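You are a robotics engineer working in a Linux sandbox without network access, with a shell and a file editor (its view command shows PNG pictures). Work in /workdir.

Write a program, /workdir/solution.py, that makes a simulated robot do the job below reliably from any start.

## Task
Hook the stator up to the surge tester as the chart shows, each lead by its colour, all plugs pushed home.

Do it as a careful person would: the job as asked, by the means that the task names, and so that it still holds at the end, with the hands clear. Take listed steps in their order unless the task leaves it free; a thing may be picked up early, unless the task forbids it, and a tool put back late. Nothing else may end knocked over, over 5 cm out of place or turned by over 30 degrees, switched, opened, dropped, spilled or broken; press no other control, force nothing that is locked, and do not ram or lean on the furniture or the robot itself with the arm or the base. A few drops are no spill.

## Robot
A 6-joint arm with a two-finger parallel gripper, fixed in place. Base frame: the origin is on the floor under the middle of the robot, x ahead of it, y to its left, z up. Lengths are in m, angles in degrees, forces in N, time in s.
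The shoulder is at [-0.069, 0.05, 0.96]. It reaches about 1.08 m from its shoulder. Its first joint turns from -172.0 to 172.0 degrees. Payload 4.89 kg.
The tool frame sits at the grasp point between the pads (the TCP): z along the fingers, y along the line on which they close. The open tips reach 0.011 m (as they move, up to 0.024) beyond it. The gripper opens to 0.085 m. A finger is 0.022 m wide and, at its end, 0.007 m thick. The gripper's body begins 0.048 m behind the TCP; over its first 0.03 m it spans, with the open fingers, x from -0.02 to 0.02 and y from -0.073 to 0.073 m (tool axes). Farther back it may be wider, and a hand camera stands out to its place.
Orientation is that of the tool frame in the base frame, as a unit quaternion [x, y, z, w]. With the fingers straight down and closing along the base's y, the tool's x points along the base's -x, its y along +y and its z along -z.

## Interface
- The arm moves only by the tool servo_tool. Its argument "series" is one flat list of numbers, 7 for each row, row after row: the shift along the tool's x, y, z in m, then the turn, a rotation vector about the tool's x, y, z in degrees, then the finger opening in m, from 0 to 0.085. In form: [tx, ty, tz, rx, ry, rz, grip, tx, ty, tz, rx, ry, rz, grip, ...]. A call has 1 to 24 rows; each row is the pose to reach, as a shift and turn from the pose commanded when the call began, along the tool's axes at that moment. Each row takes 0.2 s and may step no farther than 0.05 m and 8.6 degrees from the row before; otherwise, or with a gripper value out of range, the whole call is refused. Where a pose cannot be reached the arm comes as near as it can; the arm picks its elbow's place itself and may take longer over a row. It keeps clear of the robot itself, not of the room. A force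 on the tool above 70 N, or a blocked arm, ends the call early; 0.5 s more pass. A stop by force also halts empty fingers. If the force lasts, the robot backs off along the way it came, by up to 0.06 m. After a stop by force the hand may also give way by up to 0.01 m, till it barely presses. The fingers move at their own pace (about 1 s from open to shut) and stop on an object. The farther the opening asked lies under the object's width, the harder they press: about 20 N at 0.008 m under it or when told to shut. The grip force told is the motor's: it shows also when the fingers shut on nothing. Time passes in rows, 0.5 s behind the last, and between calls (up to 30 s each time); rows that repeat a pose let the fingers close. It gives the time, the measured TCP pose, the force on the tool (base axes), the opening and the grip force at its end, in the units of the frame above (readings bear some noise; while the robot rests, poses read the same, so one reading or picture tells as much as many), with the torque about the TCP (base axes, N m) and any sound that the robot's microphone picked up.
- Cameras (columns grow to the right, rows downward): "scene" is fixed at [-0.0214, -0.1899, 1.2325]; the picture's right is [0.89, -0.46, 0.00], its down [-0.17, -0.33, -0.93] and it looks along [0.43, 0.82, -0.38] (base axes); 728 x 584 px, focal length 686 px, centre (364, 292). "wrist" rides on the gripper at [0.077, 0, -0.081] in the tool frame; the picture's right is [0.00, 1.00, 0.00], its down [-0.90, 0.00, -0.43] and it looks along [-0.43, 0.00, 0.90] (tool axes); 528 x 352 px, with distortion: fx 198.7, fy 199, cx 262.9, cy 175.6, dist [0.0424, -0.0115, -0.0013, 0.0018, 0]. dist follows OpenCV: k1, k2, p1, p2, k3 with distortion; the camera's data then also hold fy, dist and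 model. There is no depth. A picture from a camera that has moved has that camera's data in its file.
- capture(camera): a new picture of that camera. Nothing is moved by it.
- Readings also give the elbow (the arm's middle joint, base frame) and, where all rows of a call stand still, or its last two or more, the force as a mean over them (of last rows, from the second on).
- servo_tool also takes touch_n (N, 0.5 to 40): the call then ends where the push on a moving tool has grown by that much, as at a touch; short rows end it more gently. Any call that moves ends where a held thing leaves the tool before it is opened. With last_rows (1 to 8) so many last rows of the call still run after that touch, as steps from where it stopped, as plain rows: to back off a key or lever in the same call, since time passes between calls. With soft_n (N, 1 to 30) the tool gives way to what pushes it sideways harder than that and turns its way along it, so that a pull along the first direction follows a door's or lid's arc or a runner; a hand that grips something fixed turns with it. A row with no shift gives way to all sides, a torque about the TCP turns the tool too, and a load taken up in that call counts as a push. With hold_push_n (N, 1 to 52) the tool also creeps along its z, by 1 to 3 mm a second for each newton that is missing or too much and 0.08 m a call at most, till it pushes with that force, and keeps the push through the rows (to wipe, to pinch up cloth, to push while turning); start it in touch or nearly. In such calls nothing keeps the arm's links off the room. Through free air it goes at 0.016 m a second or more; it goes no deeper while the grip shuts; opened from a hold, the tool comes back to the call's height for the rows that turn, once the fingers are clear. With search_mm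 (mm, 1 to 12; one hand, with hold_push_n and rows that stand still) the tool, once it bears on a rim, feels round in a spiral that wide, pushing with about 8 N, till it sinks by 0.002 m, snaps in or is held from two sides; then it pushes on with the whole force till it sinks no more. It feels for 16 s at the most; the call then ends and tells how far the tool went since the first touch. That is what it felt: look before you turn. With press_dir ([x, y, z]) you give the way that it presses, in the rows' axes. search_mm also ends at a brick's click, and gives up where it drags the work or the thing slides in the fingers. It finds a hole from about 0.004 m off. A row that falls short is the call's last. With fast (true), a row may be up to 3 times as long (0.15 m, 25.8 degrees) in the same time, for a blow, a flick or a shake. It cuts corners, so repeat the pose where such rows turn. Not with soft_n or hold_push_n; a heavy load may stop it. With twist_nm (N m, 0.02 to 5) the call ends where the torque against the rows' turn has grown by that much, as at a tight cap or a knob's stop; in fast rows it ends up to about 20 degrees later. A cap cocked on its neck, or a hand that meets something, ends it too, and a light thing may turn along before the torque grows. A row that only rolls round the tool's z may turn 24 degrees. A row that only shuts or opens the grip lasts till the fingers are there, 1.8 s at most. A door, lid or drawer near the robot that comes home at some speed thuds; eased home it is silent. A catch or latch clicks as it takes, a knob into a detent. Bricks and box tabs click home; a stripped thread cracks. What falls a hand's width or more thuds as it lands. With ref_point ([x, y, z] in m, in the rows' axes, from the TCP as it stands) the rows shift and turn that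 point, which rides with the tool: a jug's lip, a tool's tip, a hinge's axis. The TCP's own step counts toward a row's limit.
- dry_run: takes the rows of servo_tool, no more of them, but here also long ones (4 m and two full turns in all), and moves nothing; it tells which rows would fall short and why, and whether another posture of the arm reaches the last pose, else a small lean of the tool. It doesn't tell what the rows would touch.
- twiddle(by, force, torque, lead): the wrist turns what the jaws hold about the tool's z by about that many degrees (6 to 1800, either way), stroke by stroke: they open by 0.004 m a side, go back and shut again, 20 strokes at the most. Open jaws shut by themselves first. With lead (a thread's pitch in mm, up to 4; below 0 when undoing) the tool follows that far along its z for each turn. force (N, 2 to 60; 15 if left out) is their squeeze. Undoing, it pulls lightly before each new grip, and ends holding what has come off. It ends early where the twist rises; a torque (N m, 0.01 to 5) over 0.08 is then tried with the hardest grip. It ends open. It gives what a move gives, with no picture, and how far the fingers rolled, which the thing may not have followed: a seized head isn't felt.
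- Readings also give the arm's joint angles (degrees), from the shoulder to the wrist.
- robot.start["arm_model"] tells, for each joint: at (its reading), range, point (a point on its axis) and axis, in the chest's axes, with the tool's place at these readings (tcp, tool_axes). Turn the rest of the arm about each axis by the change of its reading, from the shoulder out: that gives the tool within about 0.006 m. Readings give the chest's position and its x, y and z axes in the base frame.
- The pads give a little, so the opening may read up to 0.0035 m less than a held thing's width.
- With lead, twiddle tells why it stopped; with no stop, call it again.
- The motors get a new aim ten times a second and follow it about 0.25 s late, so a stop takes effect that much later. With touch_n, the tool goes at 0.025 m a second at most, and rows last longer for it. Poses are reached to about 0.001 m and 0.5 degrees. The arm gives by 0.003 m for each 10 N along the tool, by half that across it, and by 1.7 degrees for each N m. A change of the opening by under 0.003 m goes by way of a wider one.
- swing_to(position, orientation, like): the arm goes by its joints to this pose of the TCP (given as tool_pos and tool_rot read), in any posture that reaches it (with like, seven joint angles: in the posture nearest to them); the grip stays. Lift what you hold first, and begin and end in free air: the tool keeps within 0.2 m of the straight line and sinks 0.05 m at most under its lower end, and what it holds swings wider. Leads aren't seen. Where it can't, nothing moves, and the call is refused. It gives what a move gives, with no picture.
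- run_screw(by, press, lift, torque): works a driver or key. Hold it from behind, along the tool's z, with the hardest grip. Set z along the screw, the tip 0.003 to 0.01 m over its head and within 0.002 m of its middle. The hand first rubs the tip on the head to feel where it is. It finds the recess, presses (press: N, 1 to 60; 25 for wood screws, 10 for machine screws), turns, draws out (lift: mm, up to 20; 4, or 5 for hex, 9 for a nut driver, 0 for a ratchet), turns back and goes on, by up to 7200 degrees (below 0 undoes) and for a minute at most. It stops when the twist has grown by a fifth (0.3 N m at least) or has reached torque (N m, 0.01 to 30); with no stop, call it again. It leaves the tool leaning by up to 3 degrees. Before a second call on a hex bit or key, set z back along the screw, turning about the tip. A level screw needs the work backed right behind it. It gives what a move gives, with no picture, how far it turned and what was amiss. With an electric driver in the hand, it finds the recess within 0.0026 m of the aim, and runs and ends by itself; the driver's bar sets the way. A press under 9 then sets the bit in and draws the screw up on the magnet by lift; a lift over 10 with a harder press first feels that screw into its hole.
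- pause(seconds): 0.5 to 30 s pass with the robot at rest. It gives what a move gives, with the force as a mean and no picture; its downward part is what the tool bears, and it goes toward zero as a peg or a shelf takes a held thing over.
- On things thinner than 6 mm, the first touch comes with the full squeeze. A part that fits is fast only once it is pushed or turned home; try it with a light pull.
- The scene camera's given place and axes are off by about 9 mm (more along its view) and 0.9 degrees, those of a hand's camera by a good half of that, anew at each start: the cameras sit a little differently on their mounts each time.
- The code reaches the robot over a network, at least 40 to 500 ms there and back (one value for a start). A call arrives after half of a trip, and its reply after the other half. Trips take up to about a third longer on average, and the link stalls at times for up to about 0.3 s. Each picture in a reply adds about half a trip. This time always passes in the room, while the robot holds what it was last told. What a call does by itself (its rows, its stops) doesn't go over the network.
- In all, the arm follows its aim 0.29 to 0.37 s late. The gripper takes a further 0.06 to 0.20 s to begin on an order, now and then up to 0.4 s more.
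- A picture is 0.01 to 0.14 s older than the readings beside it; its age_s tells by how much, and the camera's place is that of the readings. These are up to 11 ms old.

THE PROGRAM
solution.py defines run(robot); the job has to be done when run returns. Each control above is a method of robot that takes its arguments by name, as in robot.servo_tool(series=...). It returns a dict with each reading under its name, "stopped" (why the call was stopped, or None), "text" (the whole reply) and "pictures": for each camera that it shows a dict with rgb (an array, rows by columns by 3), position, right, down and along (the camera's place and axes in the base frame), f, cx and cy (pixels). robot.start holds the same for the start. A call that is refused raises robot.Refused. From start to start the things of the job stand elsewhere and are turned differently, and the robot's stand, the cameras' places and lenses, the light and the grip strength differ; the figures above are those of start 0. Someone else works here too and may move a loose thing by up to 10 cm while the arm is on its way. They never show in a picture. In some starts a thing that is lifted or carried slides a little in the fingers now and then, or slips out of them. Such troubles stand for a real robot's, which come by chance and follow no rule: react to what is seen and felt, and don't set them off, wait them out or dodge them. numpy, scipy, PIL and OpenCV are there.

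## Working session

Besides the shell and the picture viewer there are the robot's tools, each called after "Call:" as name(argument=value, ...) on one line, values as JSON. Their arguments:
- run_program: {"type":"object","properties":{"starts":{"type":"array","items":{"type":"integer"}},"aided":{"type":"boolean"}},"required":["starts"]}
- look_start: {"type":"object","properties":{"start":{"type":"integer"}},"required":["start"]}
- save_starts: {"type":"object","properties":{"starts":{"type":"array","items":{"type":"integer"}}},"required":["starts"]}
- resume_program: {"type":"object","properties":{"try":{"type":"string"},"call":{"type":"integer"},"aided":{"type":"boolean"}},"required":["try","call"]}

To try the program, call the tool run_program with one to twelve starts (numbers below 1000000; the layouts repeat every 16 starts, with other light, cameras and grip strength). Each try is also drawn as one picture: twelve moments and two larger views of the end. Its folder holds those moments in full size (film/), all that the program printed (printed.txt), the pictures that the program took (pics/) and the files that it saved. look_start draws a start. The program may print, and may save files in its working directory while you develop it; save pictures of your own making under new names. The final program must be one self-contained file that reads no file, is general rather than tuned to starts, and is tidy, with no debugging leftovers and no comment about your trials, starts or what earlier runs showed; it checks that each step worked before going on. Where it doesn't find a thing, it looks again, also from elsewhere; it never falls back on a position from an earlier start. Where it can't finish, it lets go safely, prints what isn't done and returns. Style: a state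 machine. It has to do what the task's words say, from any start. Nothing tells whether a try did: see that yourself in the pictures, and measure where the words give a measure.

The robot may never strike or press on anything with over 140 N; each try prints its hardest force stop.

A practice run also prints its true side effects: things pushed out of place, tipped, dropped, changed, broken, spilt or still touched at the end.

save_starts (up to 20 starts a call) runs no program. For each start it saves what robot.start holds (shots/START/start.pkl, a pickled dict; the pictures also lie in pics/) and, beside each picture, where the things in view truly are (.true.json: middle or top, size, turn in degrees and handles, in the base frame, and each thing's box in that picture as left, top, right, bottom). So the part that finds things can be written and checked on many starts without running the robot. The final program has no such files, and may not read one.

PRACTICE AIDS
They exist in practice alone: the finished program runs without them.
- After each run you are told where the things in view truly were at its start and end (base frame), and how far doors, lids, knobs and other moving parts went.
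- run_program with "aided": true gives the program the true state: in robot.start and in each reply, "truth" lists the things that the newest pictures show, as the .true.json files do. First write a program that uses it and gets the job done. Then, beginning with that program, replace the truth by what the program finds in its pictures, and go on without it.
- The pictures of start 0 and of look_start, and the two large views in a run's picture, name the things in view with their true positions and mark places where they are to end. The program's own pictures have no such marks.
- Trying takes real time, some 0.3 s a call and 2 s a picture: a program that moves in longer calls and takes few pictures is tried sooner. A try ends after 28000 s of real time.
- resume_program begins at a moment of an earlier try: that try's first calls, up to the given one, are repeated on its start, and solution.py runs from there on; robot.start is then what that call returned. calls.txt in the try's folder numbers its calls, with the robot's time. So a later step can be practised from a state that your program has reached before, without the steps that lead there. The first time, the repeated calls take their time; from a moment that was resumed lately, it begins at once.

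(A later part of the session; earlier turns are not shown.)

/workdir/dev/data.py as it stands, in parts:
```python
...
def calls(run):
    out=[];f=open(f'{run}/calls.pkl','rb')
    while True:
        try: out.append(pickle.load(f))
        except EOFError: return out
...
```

View /workdir/tmp/ends044.png

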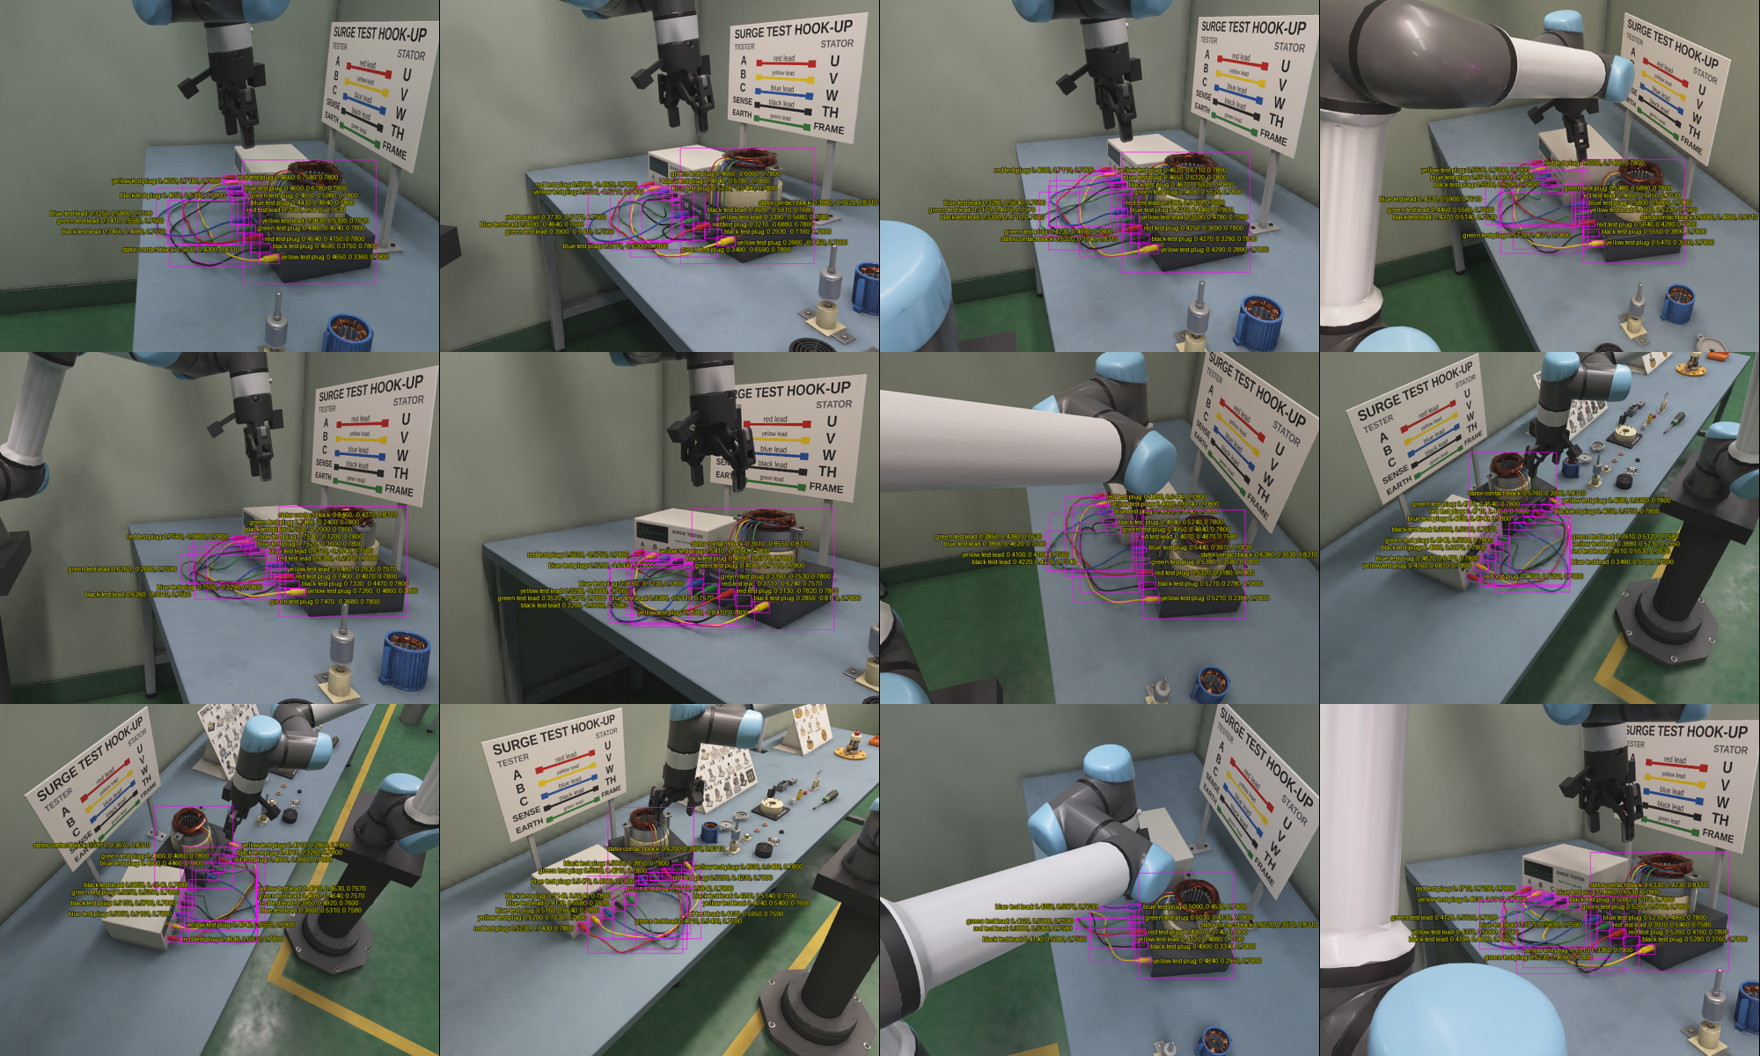

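View /workdir/tmp/checks044.png

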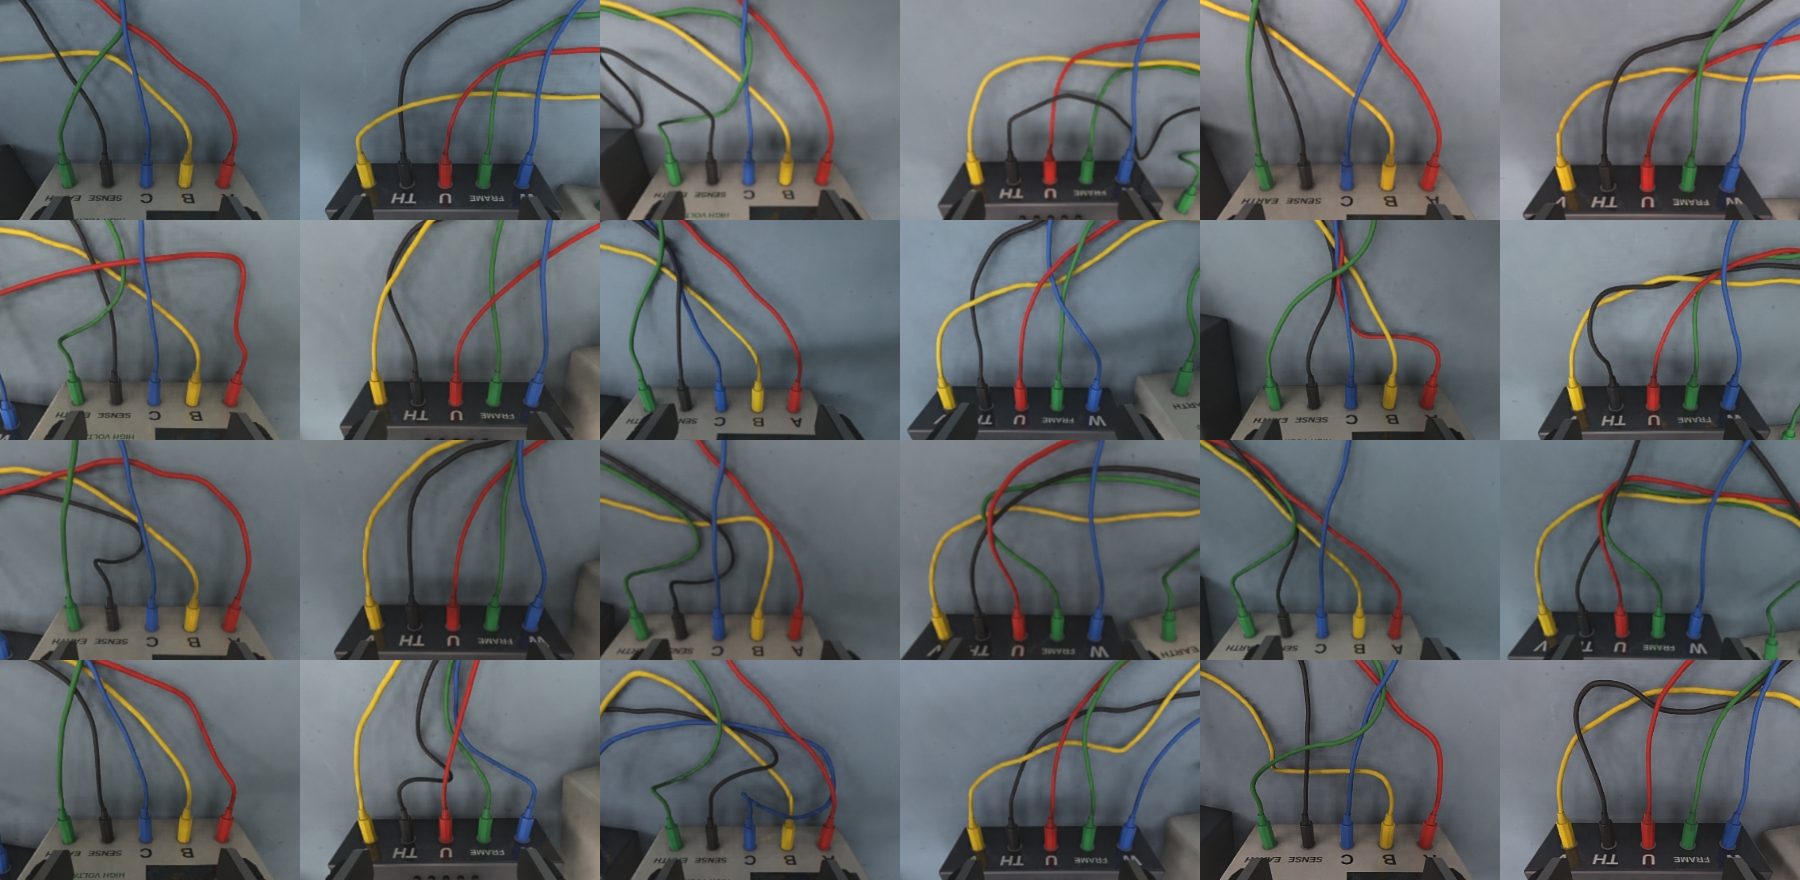

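```bash
cd /workdir && head -5 runs/044_start241/calls.txt | cut -c1-300; for d in runs/044_start*; do echo "$d left:$(grep -c 'left the tool' $d/calls.txt) thud:$(grep -c thud $d/calls.txt)"; done; sed 's/[0-9.-]\+//g' runs/044_start*/calls.txt | cut -c1-140 | sort | uniq -c | sort -rn | head -20
```

```text
1 2.8 s servo_tool
2 3.7 s servo_tool
3 3.8 s capture
4 6.7 s servo_tool
5 6.8 s capture
runs/044_start240 left:0 thud:0
runs/044_start241 left:0 thud:0
runs/044_start242 left:0 thud:0
runs/044_start243 left:0 thud:0
runs/044_start244 left:0 thud:0
runs/044_start245 left:0 thud:0
runs/044_start246 left:0 thud:0
runs/044_start247 left:0 thud:0
runs/044_start248 left:0 thud:0
runs/044_start249 left:0 thud:0
runs/044_start250 left:0 thud:0
runs/044_start251 left:0 thud:0
   4720   s servo_tool
    796   s capture
      1   s swing_to
```

Call:
run_program(starts=[252,253,254,255])

```text
start 252: the program ran to its end; ended at 1353 s after 513 calls; force stops 0; side effects: none; picture: runs/045_start252/film.png
truly, at the start (base frame, m): red test lead middle [0.349, 0.592, 0.743]; red test plug middle [0.349, 0.85, 0.746], turned 3.0 degrees; red test plug middle [0.349, 0.334, 0.746], turned 7.0 degrees; yellow test lead middle [0.443, 0.521, 0.744]; yellow test plug middle [0.457, 0.777, 0.746], turned -13.0 degrees; yellow test plug middle [0.438, 0.264, 0.746], turned 173.0 degrees; blue test lead middle [0.31, 0.523, 0.743]; blue test plug middle [0.318, 0.78, 0.746], turned 0.0 degrees; blue test plug middle [0.3, 0.265, 0.746], turned 169.0 degrees; black test lead middle [0.434, 0.685, 0.743]; black test plug middle [0.45, 0.941, 0.746], turned 1.0 degrees; black test plug middle [0.363, 0.442, 0.746], turned 141.0 degrees; green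 test lead middle [0.473, 0.607, 0.743]; green test plug middle [0.474, 0.864, 0.746], turned 4.0 degrees; green test plug middle [0.471, 0.349, 0.746], turned 6.0 degrees; stator contact block middle [0.595, 0.468, 0.831], turned -92.0 degrees
truly, at the end (base frame, m): red test lead middle [0.378, 0.628, 0.759]; red test plug middle [0.49, 0.794, 0.78], turned -83.0 degrees; red test plug middle [0.488, 0.472, 0.78], turned -92.0 degrees; yellow test lead middle [0.395, 0.562, 0.755]; yellow test plug middle [0.495, 0.754, 0.78], turned -80.0 degrees; yellow test plug middle [0.485, 0.392, 0.78], turned -93.0 degrees; blue test lead middle [0.364, 0.621, 0.759]; blue test plug middle [0.5, 0.714, 0.78], turned -82.0 degrees; blue test plug middle [0.49, 0.552, 0.78], turned -97.0 degrees; black test lead middle [0.429, 0.606, 0.76]; black test plug middle [0.505, 0.675, 0.78], turned -84.0 degrees; black test plug middle [0.487, 0.432, 0.78], turned 88.0 degrees; green test lead middle [0.385, 0.615, 0.757]; green test plug middle [0.51, 0.635, 0.78], turned -83.0 degrees; green test plug middle [0.489, 0.512, 0.78], turned -107.0 degrees; stator contact block middle [0.595, 0.468, 0.831], turned -92.0 degrees
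All ten plugs are home.

start 253: the program ran to its end; ended at 4487 s after 1604 calls; force stops 0; side effects: none; picture: runs/045_start253/film.png
truly, at the start (base frame, m): red test lead middle [0.317, 0.484, 0.743]; red test plug middle [0.3, 0.741, 0.746], turned 6.0 degrees; red test plug middle [0.333, 0.226, 0.746], turned 10.0 degrees; yellow test lead middle [0.452, 0.624, 0.743]; yellow test plug middle [0.409, 0.874, 0.746], turned 11.0 degrees; yellow test plug middle [0.466, 0.372, 0.746], turned -3.0 degrees; blue test lead middle [0.281, 0.671, 0.743]; blue test plug middle [0.303, 0.928, 0.746], turned -3.0 degrees; blue test plug middle [0.258, 0.414, 0.746], turned 167.0 degrees; black test lead middle [0.446, 0.517, 0.744]; black test plug middle [0.393, 0.761, 0.747], turned 25.0 degrees; black test plug middle [0.451, 0.26, 0.746], turned -179.0 degrees; green test lead middle [0.378, 0.553, 0.743]; green test plug middle [0.338, 0.808, 0.746], turned 11.0 degrees; green test plug middle [0.417, 0.298, 0.746], turned 176.0 degrees
truly, at the end (base frame, m): red test lead middle [0.361, 0.564, 0.758]; red test plug middle [0.448, 0.74, 0.78], turned -76.0 degrees; red test plug middle [0.492, 0.426, 0.78], turned -91.0 degrees; yellow test lead middle [0.385, 0.524, 0.766]; yellow test plug middle [0.454, 0.7, 0.78], turned -84.0 degrees; yellow test plug middle [0.493, 0.346, 0.78], turned -92.0 degrees; blue test lead middle [0.346, 0.555, 0.769]; blue test plug middle [0.459, 0.661, 0.78], turned -79.0 degrees; blue test plug middle [0.491, 0.506, 0.78], turned 94.0 degrees; black test lead middle [0.361, 0.511, 0.758]; black test plug middle [0.465, 0.621, 0.78], turned 100.0 degrees; black test plug middle [0.493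, 0.386, 0.78], turned -99.0 degrees; green test lead middle [0.367, 0.528, 0.758]; green test plug middle [0.471, 0.581, 0.78], turned -81.0 degrees; green test plug middle [0.492, 0.466, 0.78], turned 93.0 degrees; stator contact block middle [0.6, 0.427, 0.831], turned -89.0 degrees
All ten plugs are home.

start 254: the program ran to its end; ended at 1208 s after 490 calls; force stops 0; side effects: none; picture: runs/045_start254/film.png
truly, at the start (base frame, m): red test lead middle [0.299, 0.542, 0.743]; red test plug middle [0.299, 0.8, 0.746], turned 3.0 degrees; red test plug middle [0.299, 0.284, 0.746], turned 5.0 degrees; yellow test lead middle [0.391, 0.639, 0.743]; yellow test plug middle [0.363, 0.895, 0.746], turned 8.0 degrees; yellow test plug middle [0.398, 0.381, 0.746], turned 173.0 degrees; blue test lead middle [0.248, 0.564, 0.743]; blue test plug middle [0.255, 0.822, 0.746], turned 1.0 degrees; blue test plug middle [0.24, 0.306, 0.746], turned 170.0 degrees; black test lead middle [0.427, 0.546, 0.744]; black test plug middle [0.407, 0.802, 0.746], turned 178.0 degrees; black test plug middle [0.445, 0.29, 0.747], turned -9.0 degrees; green test lead middle [0.434, 0.472, 0.743]; green test plug middle [0.427, 0.727, 0.746], turned 2.0 degrees; green test plug middle [0.433, 0.217, 0.746], turned 176.0 degrees
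truly, at the end (base frame, m): red test lead middle [0.356, 0.578, 0.761]; red test plug middle [0.461, 0.754, 0.78], turned -77.0 degrees; red test plug middle [0.461, 0.411, 0.78], turned 91.0 degrees; yellow test lead middle [0.373, 0.521, 0.759]; yellow test plug middle [0.463, 0.713, 0.78], turned 94.0 degrees; yellow test plug middle [0.461, 0.331, 0.78], turned 76.0 degrees; blue test lead middle [0.332, 0.577, 0.758]; blue test plug middle [0.465, 0.674, 0.78], turned -89.0 degrees; blue test plug middle [0.461, 0.491, 0.78], turned -99.0 degrees; black test lead middle [0.346, 0.511, 0.755]; black test plug middle [0.467, 0.634, 0.78], turned -85.0 degrees; black test plug middle [0.461, 0.371, 0.78], turned 91.0 degrees; green test lead middle [0.366, 0.473, 0.759]; green test plug middle [0.469, 0.594, 0.78], turned -87.0 degrees; green test plug middle [0.461, 0.451, 0.78], turned -90.0 degrees; stator contact block middle [0.568, 0.41, 0.831], turned -90.0 degrees
All ten plugs are home.

start 255: the program ran to its end; ended at 1100 s after 394 calls; force stops 0; side effects: none; picture: runs/045_start255/film.png
truly, at the start (base frame, m): red test lead middle [0.296, 0.58, 0.743]; red test plug middle [0.295, 0.838, 0.746], turned 3.0 degrees; red test plug middle [0.295, 0.322, 0.746], turned 7.0 degrees; yellow test lead middle [0.386, 0.664, 0.743]; yellow test plug middle [0.402, 0.921, 0.746], turned -1.0 degrees; yellow test plug middle [0.369, 0.406, 0.746], turned 174.0 degrees; blue test lead middle [0.247, 0.583, 0.743]; blue test plug middle [0.243, 0.841, 0.746], turned 3.0 degrees; blue test plug middle [0.249, 0.325, 0.746], turned 172.0 degrees; black test lead middle [0.403, 0.572, 0.743]; black test plug middle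 [0.41, 0.829, 0.746], turned 3.0 degrees; black test plug middle [0.394, 0.314, 0.746], turned 20.0 degrees; green test lead middle [0.326, 0.664, 0.743]; green test plug middle [0.314, 0.922, 0.746], turned 4.0 degrees; green test plug middle [0.337, 0.407, 0.746], turned 171.0 degrees; stator contact block middle [0.554, 0.458, 0.831], turned -107.0 degrees
truly, at the end (base frame, m): red test lead middle [0.351, 0.662, 0.76]; red test plug middle [0.467, 0.828, 0.78], turned -87.0 degrees; red test plug middle [0.452, 0.49, 0.78], turned 91.0 degrees; yellow test lead middle [0.354, 0.611, 0.755]; yellow test plug middle [0.467, 0.788, 0.78], turned -88.0 degrees; yellow test plug middle [0.428, 0.414, 0.78], turned 78.0 degrees; blue test lead middle [0.34, 0.671, 0.761]; blue test plug middle [0.466, 0.748, 0.78], turned -88.0 degrees; blue test plug middle [0.476, 0.567, 0.78], turned -104.0 degrees; black test lead middle [0.341, 0.615, 0.758]; black test plug middle [0.465, 0.708, 0.78], turned -84.0 degrees; black test plug middle [0.44, 0.452, 0.78], turned 82.0 degrees; green test lead middle [0.359, 0.638, 0.756]; green test plug middle [0.465, 0.668, 0.78], turned -92.0 degrees; green test plug middle [0.464, 0.528, 0.78], turned -121.0 degrees; stator contact block middle [0.554, 0.458, 0.831], turned -107.0 degrees
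All ten plugs are home.
```

```bash
cd /workdir && cmp <(cat src/p*.py) solution.py && echo same && python3 - <<'E'
import numpy as np
D={
252:([(.49,.794),(.495,.754),(.5,.714),(.505,.675),(.51,.635)],[(.49,.552),(.489,.512),(.488,.472),(.487,.432),(.485,.392)],(.595,.468)),
253:([(.448,.74),(.454,.7),(.459,.661),(.465,.621),(.471,.581)],[(.491,.506),(.492,.466),(.492,.426),(.493,.386),(.493,.346)],(.6,.427)),
254:([(.461,.754),(.463,.713),(.465,.674),(.467,.634),(.469,.594)],[(.461,.491),(.461,.451),(.461,.411),(.461,.371),(.461,.331)],(.568,.41)),
255:([(.467,.828),(.467,.788),(.466,.748),(.465,.708),(.465,.668)],[(.476,.567),(.464,.528),(.452,.49),(.44,.452),(.428,.414)],(.554,.458)),
}
for k,(t,b,m) in sorted(D.items()):
    out=[]
    for r in (t,b):
        r=np.array(r)*1000;c=r.mean(0);v=np.linalg.svd(r-c)[2]
        p=np.abs(np.diff((r-c)@v[0]))
        out.append(f"off-line {np.abs((r-c)@v[1]).max():.1f} pitch {p.min():.1f}-{p.max():.1f}")
    print(k,' | '.join(out),'| row to block middle %.1f mm'%np.linalg.norm(np.array(b).mean(0)*1000-np.array(m)*1000))
E
ls runs/045_start253/pics/*wrist.png | wc -l; ls runs/045_start253/pics | head -6; cat runs/045_start253/printed.txt; stat -c '%y %n' runs/045_start25*/film.png runs/044_start249/film.png
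```

```text
same
252 off-line 0.0 pitch 39.3-40.3 | off-line 0.4 pitch 40.0-40.0 | row to block middle 107.3 mm
253 off-line 0.3 pitch 39.3-40.4 | off-line 0.3 pitch 40.0-40.0 | row to block middle 107.8 mm
254 off-line 0.0 pitch 39.1-41.0 | off-line 0.0 pitch 40.0-40.0 | row to block middle 107.0 mm
255 off-line 0.4 pitch 40.0-40.0 | off-line 0.1 pitch 39.8-40.8 | row to block middle 107.0 mm
248
000_scene.json
000_scene.png
000_wrist.json
000_wrist.png
003_wrist.json
003_wrist.png
All ten plugs are home.
1970-01-01 00:00:00.000000000 +0000 runs/045_start252/film.png
1970-01-01 00:00:00.000000000 +0000 runs/045_start253/film.png
1970-01-01 00:00:00.000000000 +0000 runs/045_start254/film.png
1970-01-01 00:00:00.000000000 +0000 runs/045_start255/film.png
1970-01-01 00:00:00.000000000 +0000 runs/044_start249/film.png
```

View /workdir/runs/045_start253/film.png

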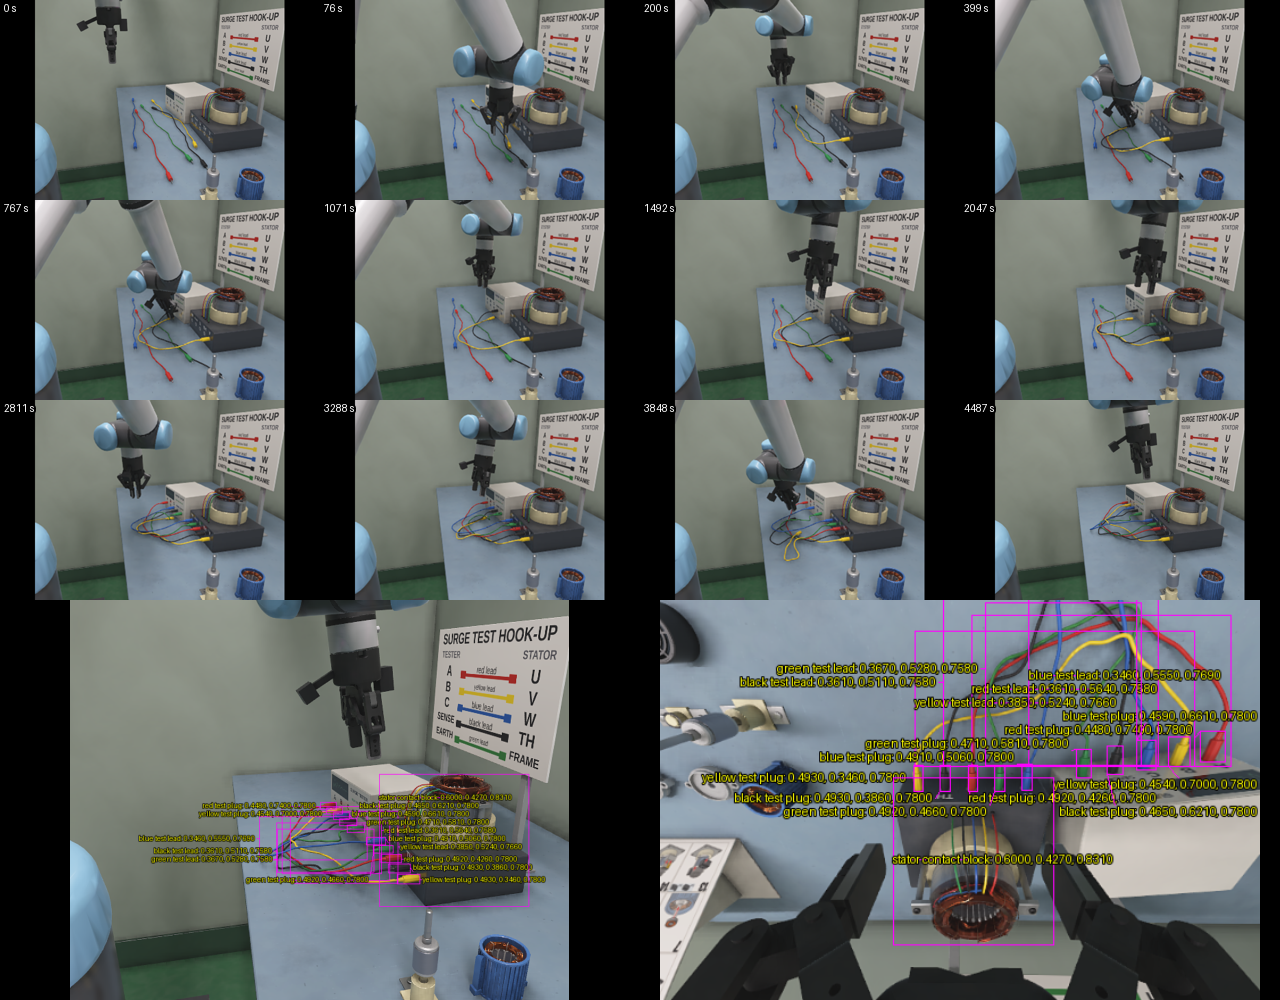

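```bash
cd /workdir && python3 - <<'E'
from PIL import Image, ImageDraw
import glob, json
t={int(l.split()[0]):l.split()[1] for l in open('runs/045_start253/calls.txt') if l[0].isdigit()}
f=sorted(glob.glob('runs/045_start253/pics/*wrist.png'),key=lambda p:int(p.split('/')[-1].split('_')[0]))
n=lambda p:int(p.split('/')[-1].split('_')[0])
for p in f[:110]:
    j=json.load(open(p[:-4]+'.json'))
    print(n(p),t.get(n(p)),[round(x,3) for x in j['position']],end=' | ')
sel=[p for p in f if n(p) in t and 180<float(t[n(p)])<900][:30]
M=Image.new('RGB',(352*5,235*6))
for i,p in enumerate(sel):
    im=Image.open(p).convert('RGB').resize((352,235)); ImageDraw.Draw(im).text((4,4),f'{n(p)} {t[n(p)]}s',fill='white')
    M.paste(im,((i%5)*352,(i//5)*235))
M.save('tmp/m253.png')
E
```

```text
0 None [0.126, 0.471, 1.129] | 3 3.4 [0.218, 0.586, 1.04] | 6 8.9 [0.37, 0.748, 0.977] | 9 12.7 [0.313, 0.641, 0.928] | 12 16.5 [0.395, 0.556, 0.981] | 14 20.0 [0.386, 0.545, 1.028] | 18 25.5 [0.344, 0.426, 0.929] | 20 28.2 [0.387, 0.309, 1.029] | 23 30.9 [0.355, 0.283, 1.05] | 25 41.6 [0.319, 0.522, 1.051] | 28 47.0 [0.287, 0.758, 1.05] | 32 52.8 [0.414, 0.432, 0.909] | 36 58.7 [0.405, 0.397, 1.014] | 55 104.0 [0.413, 0.434, 0.911] | 60 118.9 [0.396, 0.398, 0.975] | 76 165.1 [0.398, 0.438, 0.909] | 79 170.1 [0.432, 0.483, 0.867] | 90 211.6 [0.286, 0.346, 0.916] | 92 216.1 [0.323, 0.346, 0.903] | 112 264.1 [0.368, 0.688, 0.91] | 117 283.2 [0.388, 0.658, 0.868] | 127 305.7 [0.357, 0.713, 0.98] | 146 352.4 [0.284, 0.638, 0.911] | 149 360.2 [0.314, 0.661, 0.91] | 153 371.6 [0.367, 0.587, 0.868] | 169 409.1 [0.338, 0.609, 0.911] | 174 423.6 [0.343, 0.537, 0.867] | 191 465.0 [0.351, 0.557, 0.911] | 195 474.4 [0.327, 0.5, 0.867] | 211 509.2 [0.366, 0.541, 0.909] | 215 526.6 [0.326, 0.491, 0.867] | 231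 589.2 [0.369, 0.534, 0.947] | 236 597.3 [0.33, 0.487, 0.867] | 247 622.9 [0.258, 0.593, 0.916] | 249 625.4 [0.297, 0.598, 0.906] | 260 648.3 [0.333, 0.645, 0.94] | 263 658.4 [0.249, 0.815, 1.049] | 266 664.8 [0.281, 0.577, 1.051] | 268 669.2 [0.316, 0.341, 1.051] | 287 710.3 [0.358, 0.645, 0.945] | 292 716.4 [0.375, 0.581, 0.98] | 309 753.5 [0.36, 0.646, 0.946] | 313 759.4 [0.339, 0.601, 0.867] | 330 795.6 [0.355, 0.673, 0.966] | 334 801.6 [0.339, 0.6, 0.866] | 351 858.7 [0.354, 0.672, 0.965] | 355 884.7 [0.342, 0.584, 0.867] | 372 919.6 [0.354, 0.666, 0.963] | 376 936.5 [0.344, 0.582, 0.867] | 386 992.5 [0.348, 0.573, 0.823] | 394 1004.5 [0.219, 0.588, 1.042] | 396 1006.3 [0.325, 0.705, 1.049] | 398 1009.5 [0.358, 0.467, 1.05] | 401 1018.2 [0.393, 0.228, 1.049] | 404 1038.2 [0.351, 0.659, 0.965] | 408 1059.0 [0.342, 0.593, 0.867] | 418 1114.7 [0.345, 0.583, 0.83] | 425 1127.2 [0.218, 0.589, 1.039] | 427 1130.2 [0.231, 0.72, 1.049] | 429 1142.5 [0.266, 0.484, 1.051] | 432 1146.3 [0.297, 0.245, 1.048] | 435 1153.3 [0.354, 0.663, 0.964] | 439 1168.0 [0.341, 0.598, 0.867] | 448 1195.0 [0.344, 0.586, 0.828] | 456 1211.5 [0.219, 0.587, 1.04] | 458 1214.8 [0.359, 0.376, 1.051] | 460 1217.7 [0.325, 0.615, 1.05] | 462 1220.8 [0.279, 0.815, 1.044] | 466 1232.7 [0.358, 0.652, 0.946] | 470 1239.6 [0.516, 0.285, 0.929] | 474 1245.6 [0.435, 0.318, 0.866] | 485 1270.2 [0.286, 0.386, 0.913] | 487 1272.7 [0.322, 0.385, 0.902] | 504 1310.7 [0.354, 0.661, 0.965] | 508 1318.6 [0.342, 0.592, 0.866] | 524 1351.3 [0.36, 0.654, 0.945] | 526 1357.9 [0.341, 0.606, 0.868] | 543 1433.5 [0.363, 0.674, 0.964] | 547 1439.6 [0.34, 0.602, 0.867] | 563 1512.3 [0.36, 0.676, 0.965] | 567 1523.4 [0.34, 0.601, 0.865] | 577 1538.5 [0.341, 0.586, 0.839] | 584 1557.0 [0.217, 0.587, 1.04] | 586 1567.1 [0.288,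 0.758, 1.05] | 588 1577.8 [0.319, 0.522, 1.049] | 590 1588.7 [0.355, 0.284, 1.05] | 594 1617.2 [0.352, 0.636, 0.908] | 598 1643.0 [0.337, 0.553, 0.866] | 606 1658.9 [0.328, 0.568, 0.845] | 613 1677.1 [0.218, 0.588, 1.04] | 615 1682.5 [0.25, 0.814, 1.051] | 617 1695.0 [0.281, 0.578, 1.05] | 620 1700.0 [0.316, 0.339, 1.049] | 623 1704.9 [0.355, 0.665, 0.947] | 627 1721.4 [0.331, 0.57, 0.869] | 637 1742.0 [0.331, 0.57, 0.843] | 644 1758.8 [0.218, 0.587, 1.042] | 646 1766.5 [0.324, 0.704, 1.05] | 649 1774.8 [0.358, 0.467, 1.05] | 651 1779.2 [0.395, 0.229, 1.049] | 654 1784.1 [0.356, 0.666, 0.946] | 658 1791.2 [0.351, 0.342, 0.911] | 662 1797.3 [0.401, 0.409, 0.868] | 673 1843.5 [0.282, 0.465, 0.913] | 675 1863.0 [0.322, 0.465, 0.903] | 691 1895.2 [0.355, 0.666, 0.946] | 695 1908.4 [0.327, 0.599, 0.867] | 710 1936.0 [0.36, 0.525, 0.914] | 714 1948.0 [0.325, 0.584, 0.867] | 723 1965.1 [0.324, 0.586, 0.845] | 
```

View /workdir/tmp/m253.png

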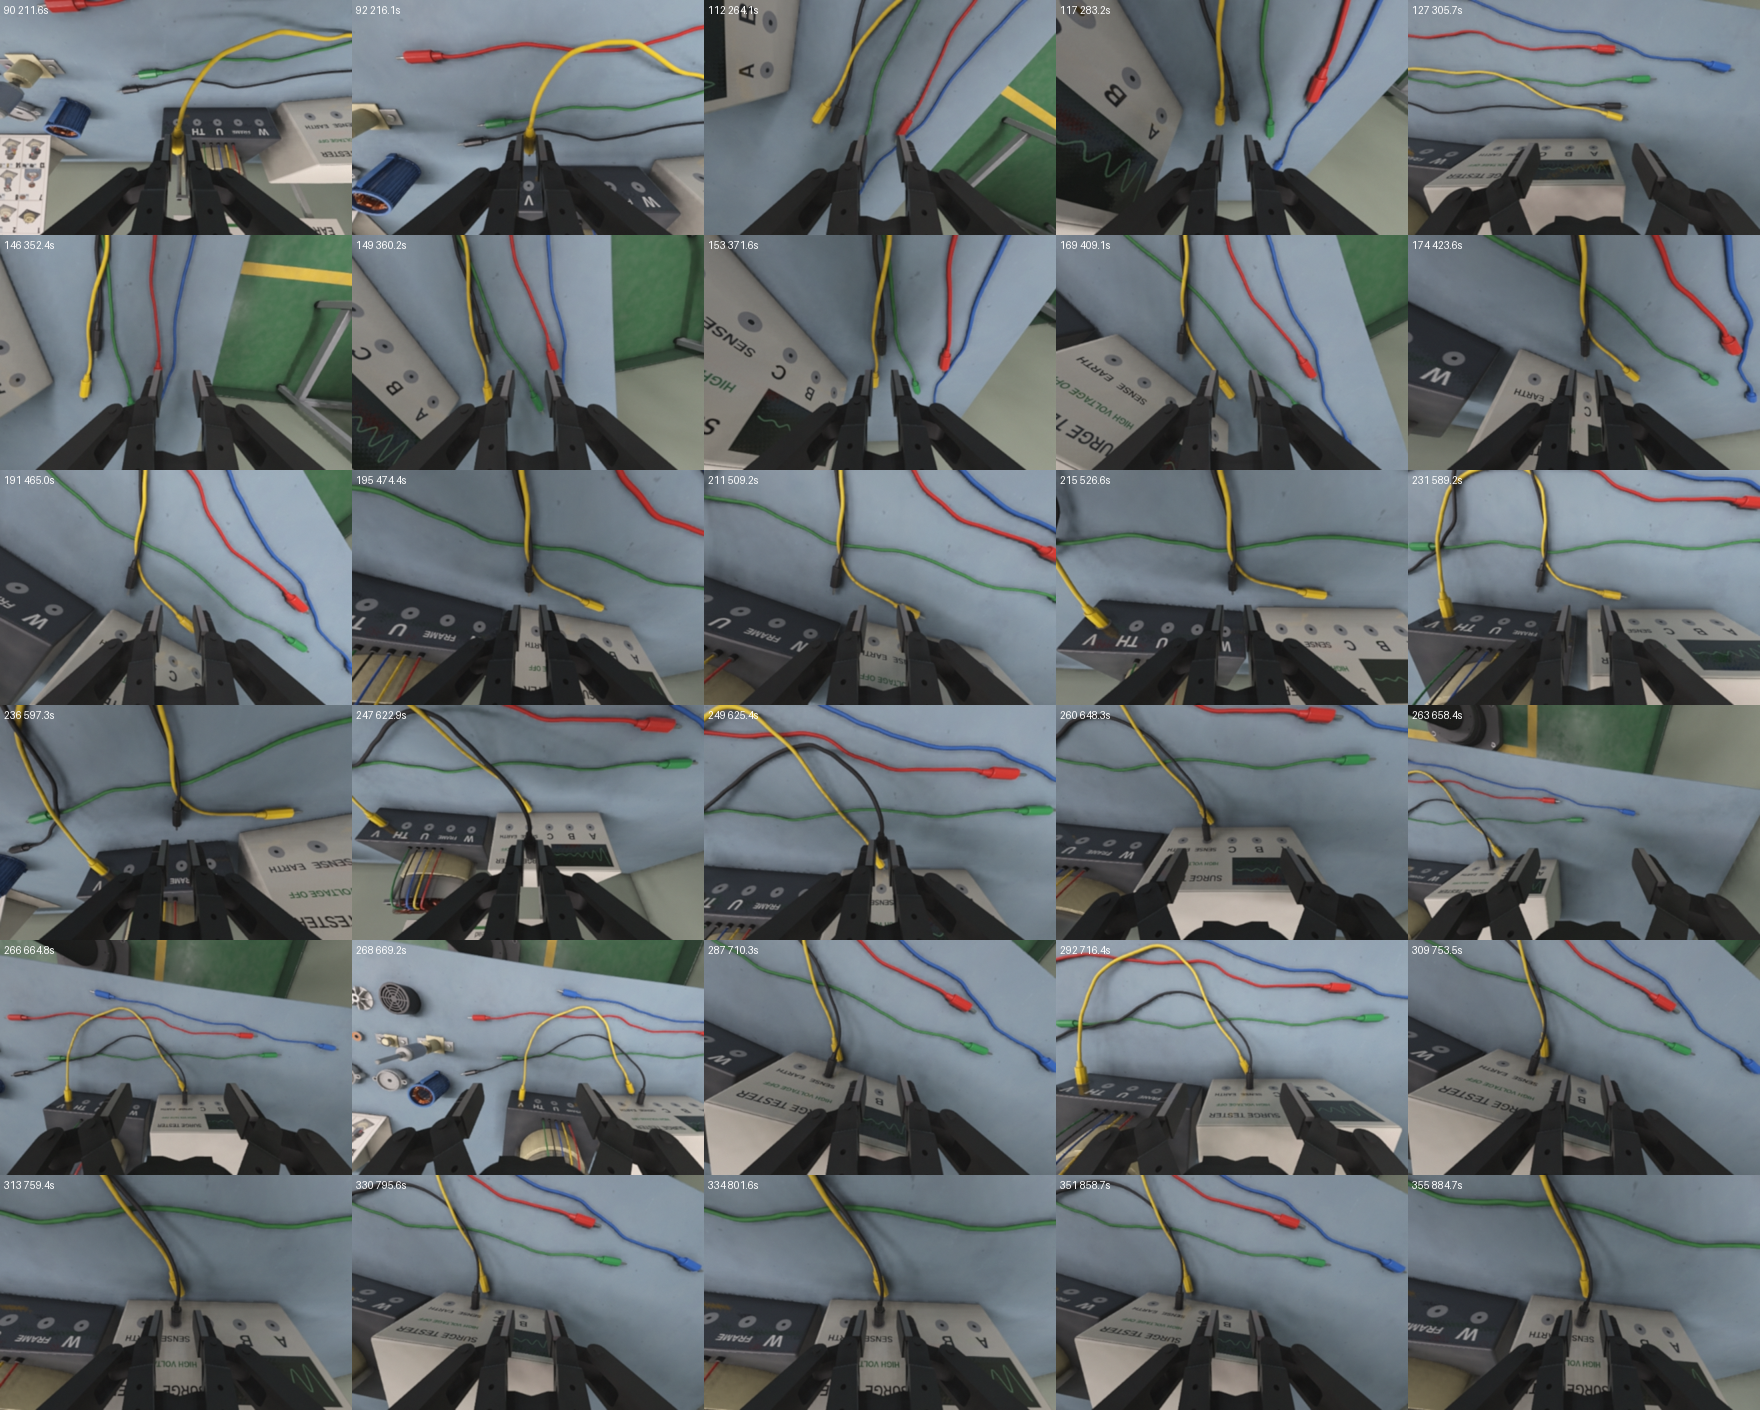

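```bash
cd /workdir && python3 - <<'E'
import glob, json
import numpy as np
n=lambda p:int(p.split('/')[-1].split('_')[0])
for d in sorted(glob.glob('runs/04[45]_start*'),key=lambda s:s[-3:])+['runs/043_start237']:
    f=sorted(glob.glob(d+'/pics/*wrist.json'),key=n)
    J=[json.load(open(p)) for p in f]
    z=[j['position'][2] for j in J]
    tilt=[np.degrees(np.arccos(-j['along'][2])) for j in J]
    review=[abs(a-0.94)<0.004 for a in z]
    scan=[abs(a-1.05)<0.012 for a in z]
    hits=[n(f[i]) for i in range(9,len(f)-3) if review[i] and not review[i-1] and sum(scan[i+1:i+4])==3]
    print(d[-3:],len(f),'pictures; plug lost near calls',hits)
E
ls -la solution.py; awk 'length>120' solution.py | wc -l; grep -n "^import\|^from\|open(" solution.py; cmp solution.py runs/045_start255/solution.py && cmp solution.py runs/044_start240/solution.py && echo "is the tested file"
```

```text
240 61 pictures; plug lost near calls []
241 91 pictures; plug lost near calls []
242 69 pictures; plug lost near calls []
243 54 pictures; plug lost near calls []
244 72 pictures; plug lost near calls []
245 71 pictures; plug lost near calls []
246 60 pictures; plug lost near calls []
247 65 pictures; plug lost near calls []
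248 63 pictures; plug lost near calls []
249 57 pictures; plug lost near calls []
250 73 pictures; plug lost near calls []
251 72 pictures; plug lost near calls []
252 73 pictures; plug lost near calls []
253 248 pictures; plug lost near calls [260]
254 68 pictures; plug lost near calls []
255 58 pictures; plug lost near calls []
237 70 pictures; plug lost near calls [109]
-rw-r--r-- 1 agent agent 108445 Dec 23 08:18 solution.py
0
12:from collections import Counter
13:from itertools import product
15:import cv2
16:import numpy as np
17:from scipy import ndimage
18:from scipy.optimize import least_squares
19:from scipy.spatial import KDTree
20:from scipy.spatial.transform import Rotation
is the tested file
```

```bash
cd /workdir && python3 - <<'E'
import glob, json
n=lambda p:int(p.split('/')[-1].split('_')[0])
for p in sorted(glob.glob('runs/043_start237/pics/*wrist.json'),key=n)[8:28]:
    print(p.split('/')[-1],[round(x,3) for x in json.load(open(p))['position']])
E
grep -n "^\(7[3-9]\|8[0-9]\|9[0-3]\|10[5-9]\|11[0-6]\) " runs/043_start237/calls.txt | cut -d: -f2 | tr '\n' ';'; echo; grep -n "capture" runs/043_start237/trace.txt | sed -n 8,26p | cut -d: -f2 | tr '\n' ';'; grep -c "===== lost" runs/043_start237/trace.txt
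```

```text
023_wrist.json [0.353, 0.284, 1.049]
025_wrist.json [0.319, 0.521, 1.05]
027_wrist.json [0.286, 0.759, 1.049]
031_wrist.json [0.413, 0.434, 0.91]
035_wrist.json [0.405, 0.396, 1.014]
054_wrist.json [0.415, 0.433, 0.911]
059_wrist.json [0.395, 0.397, 0.975]
075_wrist.json [0.395, 0.436, 0.91]
081_wrist.json [0.436, 0.483, 0.867]
093_wrist.json [0.284, 0.345, 0.915]
095_wrist.json [0.321, 0.344, 0.904]
109_wrist.json [0.365, 0.425, 0.941]
113_wrist.json [0.314, 0.339, 1.05]
116_wrist.json [0.282, 0.576, 1.05]
119_wrist.json [0.246, 0.814, 1.05]
139_wrist.json [0.344, 0.738, 0.911]
144_wrist.json [0.363, 0.668, 0.85]
154_wrist.json [0.365, 0.723, 0.979]
172_wrist.json [0.324, 0.599, 0.909]
177_wrist.json [0.374, 0.532, 0.866]
73 142.0 s capture;74 145.3 s servo_tool;75 145.4 s capture;76 149.6 s servo_tool;77 150.6 s servo_tool;78 152.0 s servo_tool;79 161.0 s servo_tool;80 164.2 s servo_tool;81 166.0 s servo_tool;82 167.2 s servo_tool;83 170.4 s servo_tool;84 174.5 s servo_tool;85 176.5 s servo_tool;86 176.6 s capture;87 178.7 s servo_tool;88 184.4 s servo_tool;89 184.5 s capture;90 195.0 s servo_tool;91 195.1 s capture;92 205.5 s servo_tool;93 205.6 s capture;105 250.2 s servo_tool;106 252.7 s servo_tool;107 255.1 s servo_tool;108 274.8 s servo_tool;109 278.7 s servo_tool;110 278.8 s capture;111 282.9 s servo_tool;112 286.4 s servo_tool;113 290.5 s servo_tool;114 290.6 s capture;115 292.8 s servo_tool;116 294.4 s servo_tool;
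19 capture wrist;21 capture wrist;23 capture wrist;26 capture wrist;29 capture wrist;43 capture wrist;47 capture wrist;59 capture wrist;63 capture wrist;73 capture wrist;75 capture wrist;86 capture wrist;89 capture wrist;91 capture wrist;93 capture wrist;110 capture wrist;114 capture wrist;123 capture wrist;139 capture wrist;1
```

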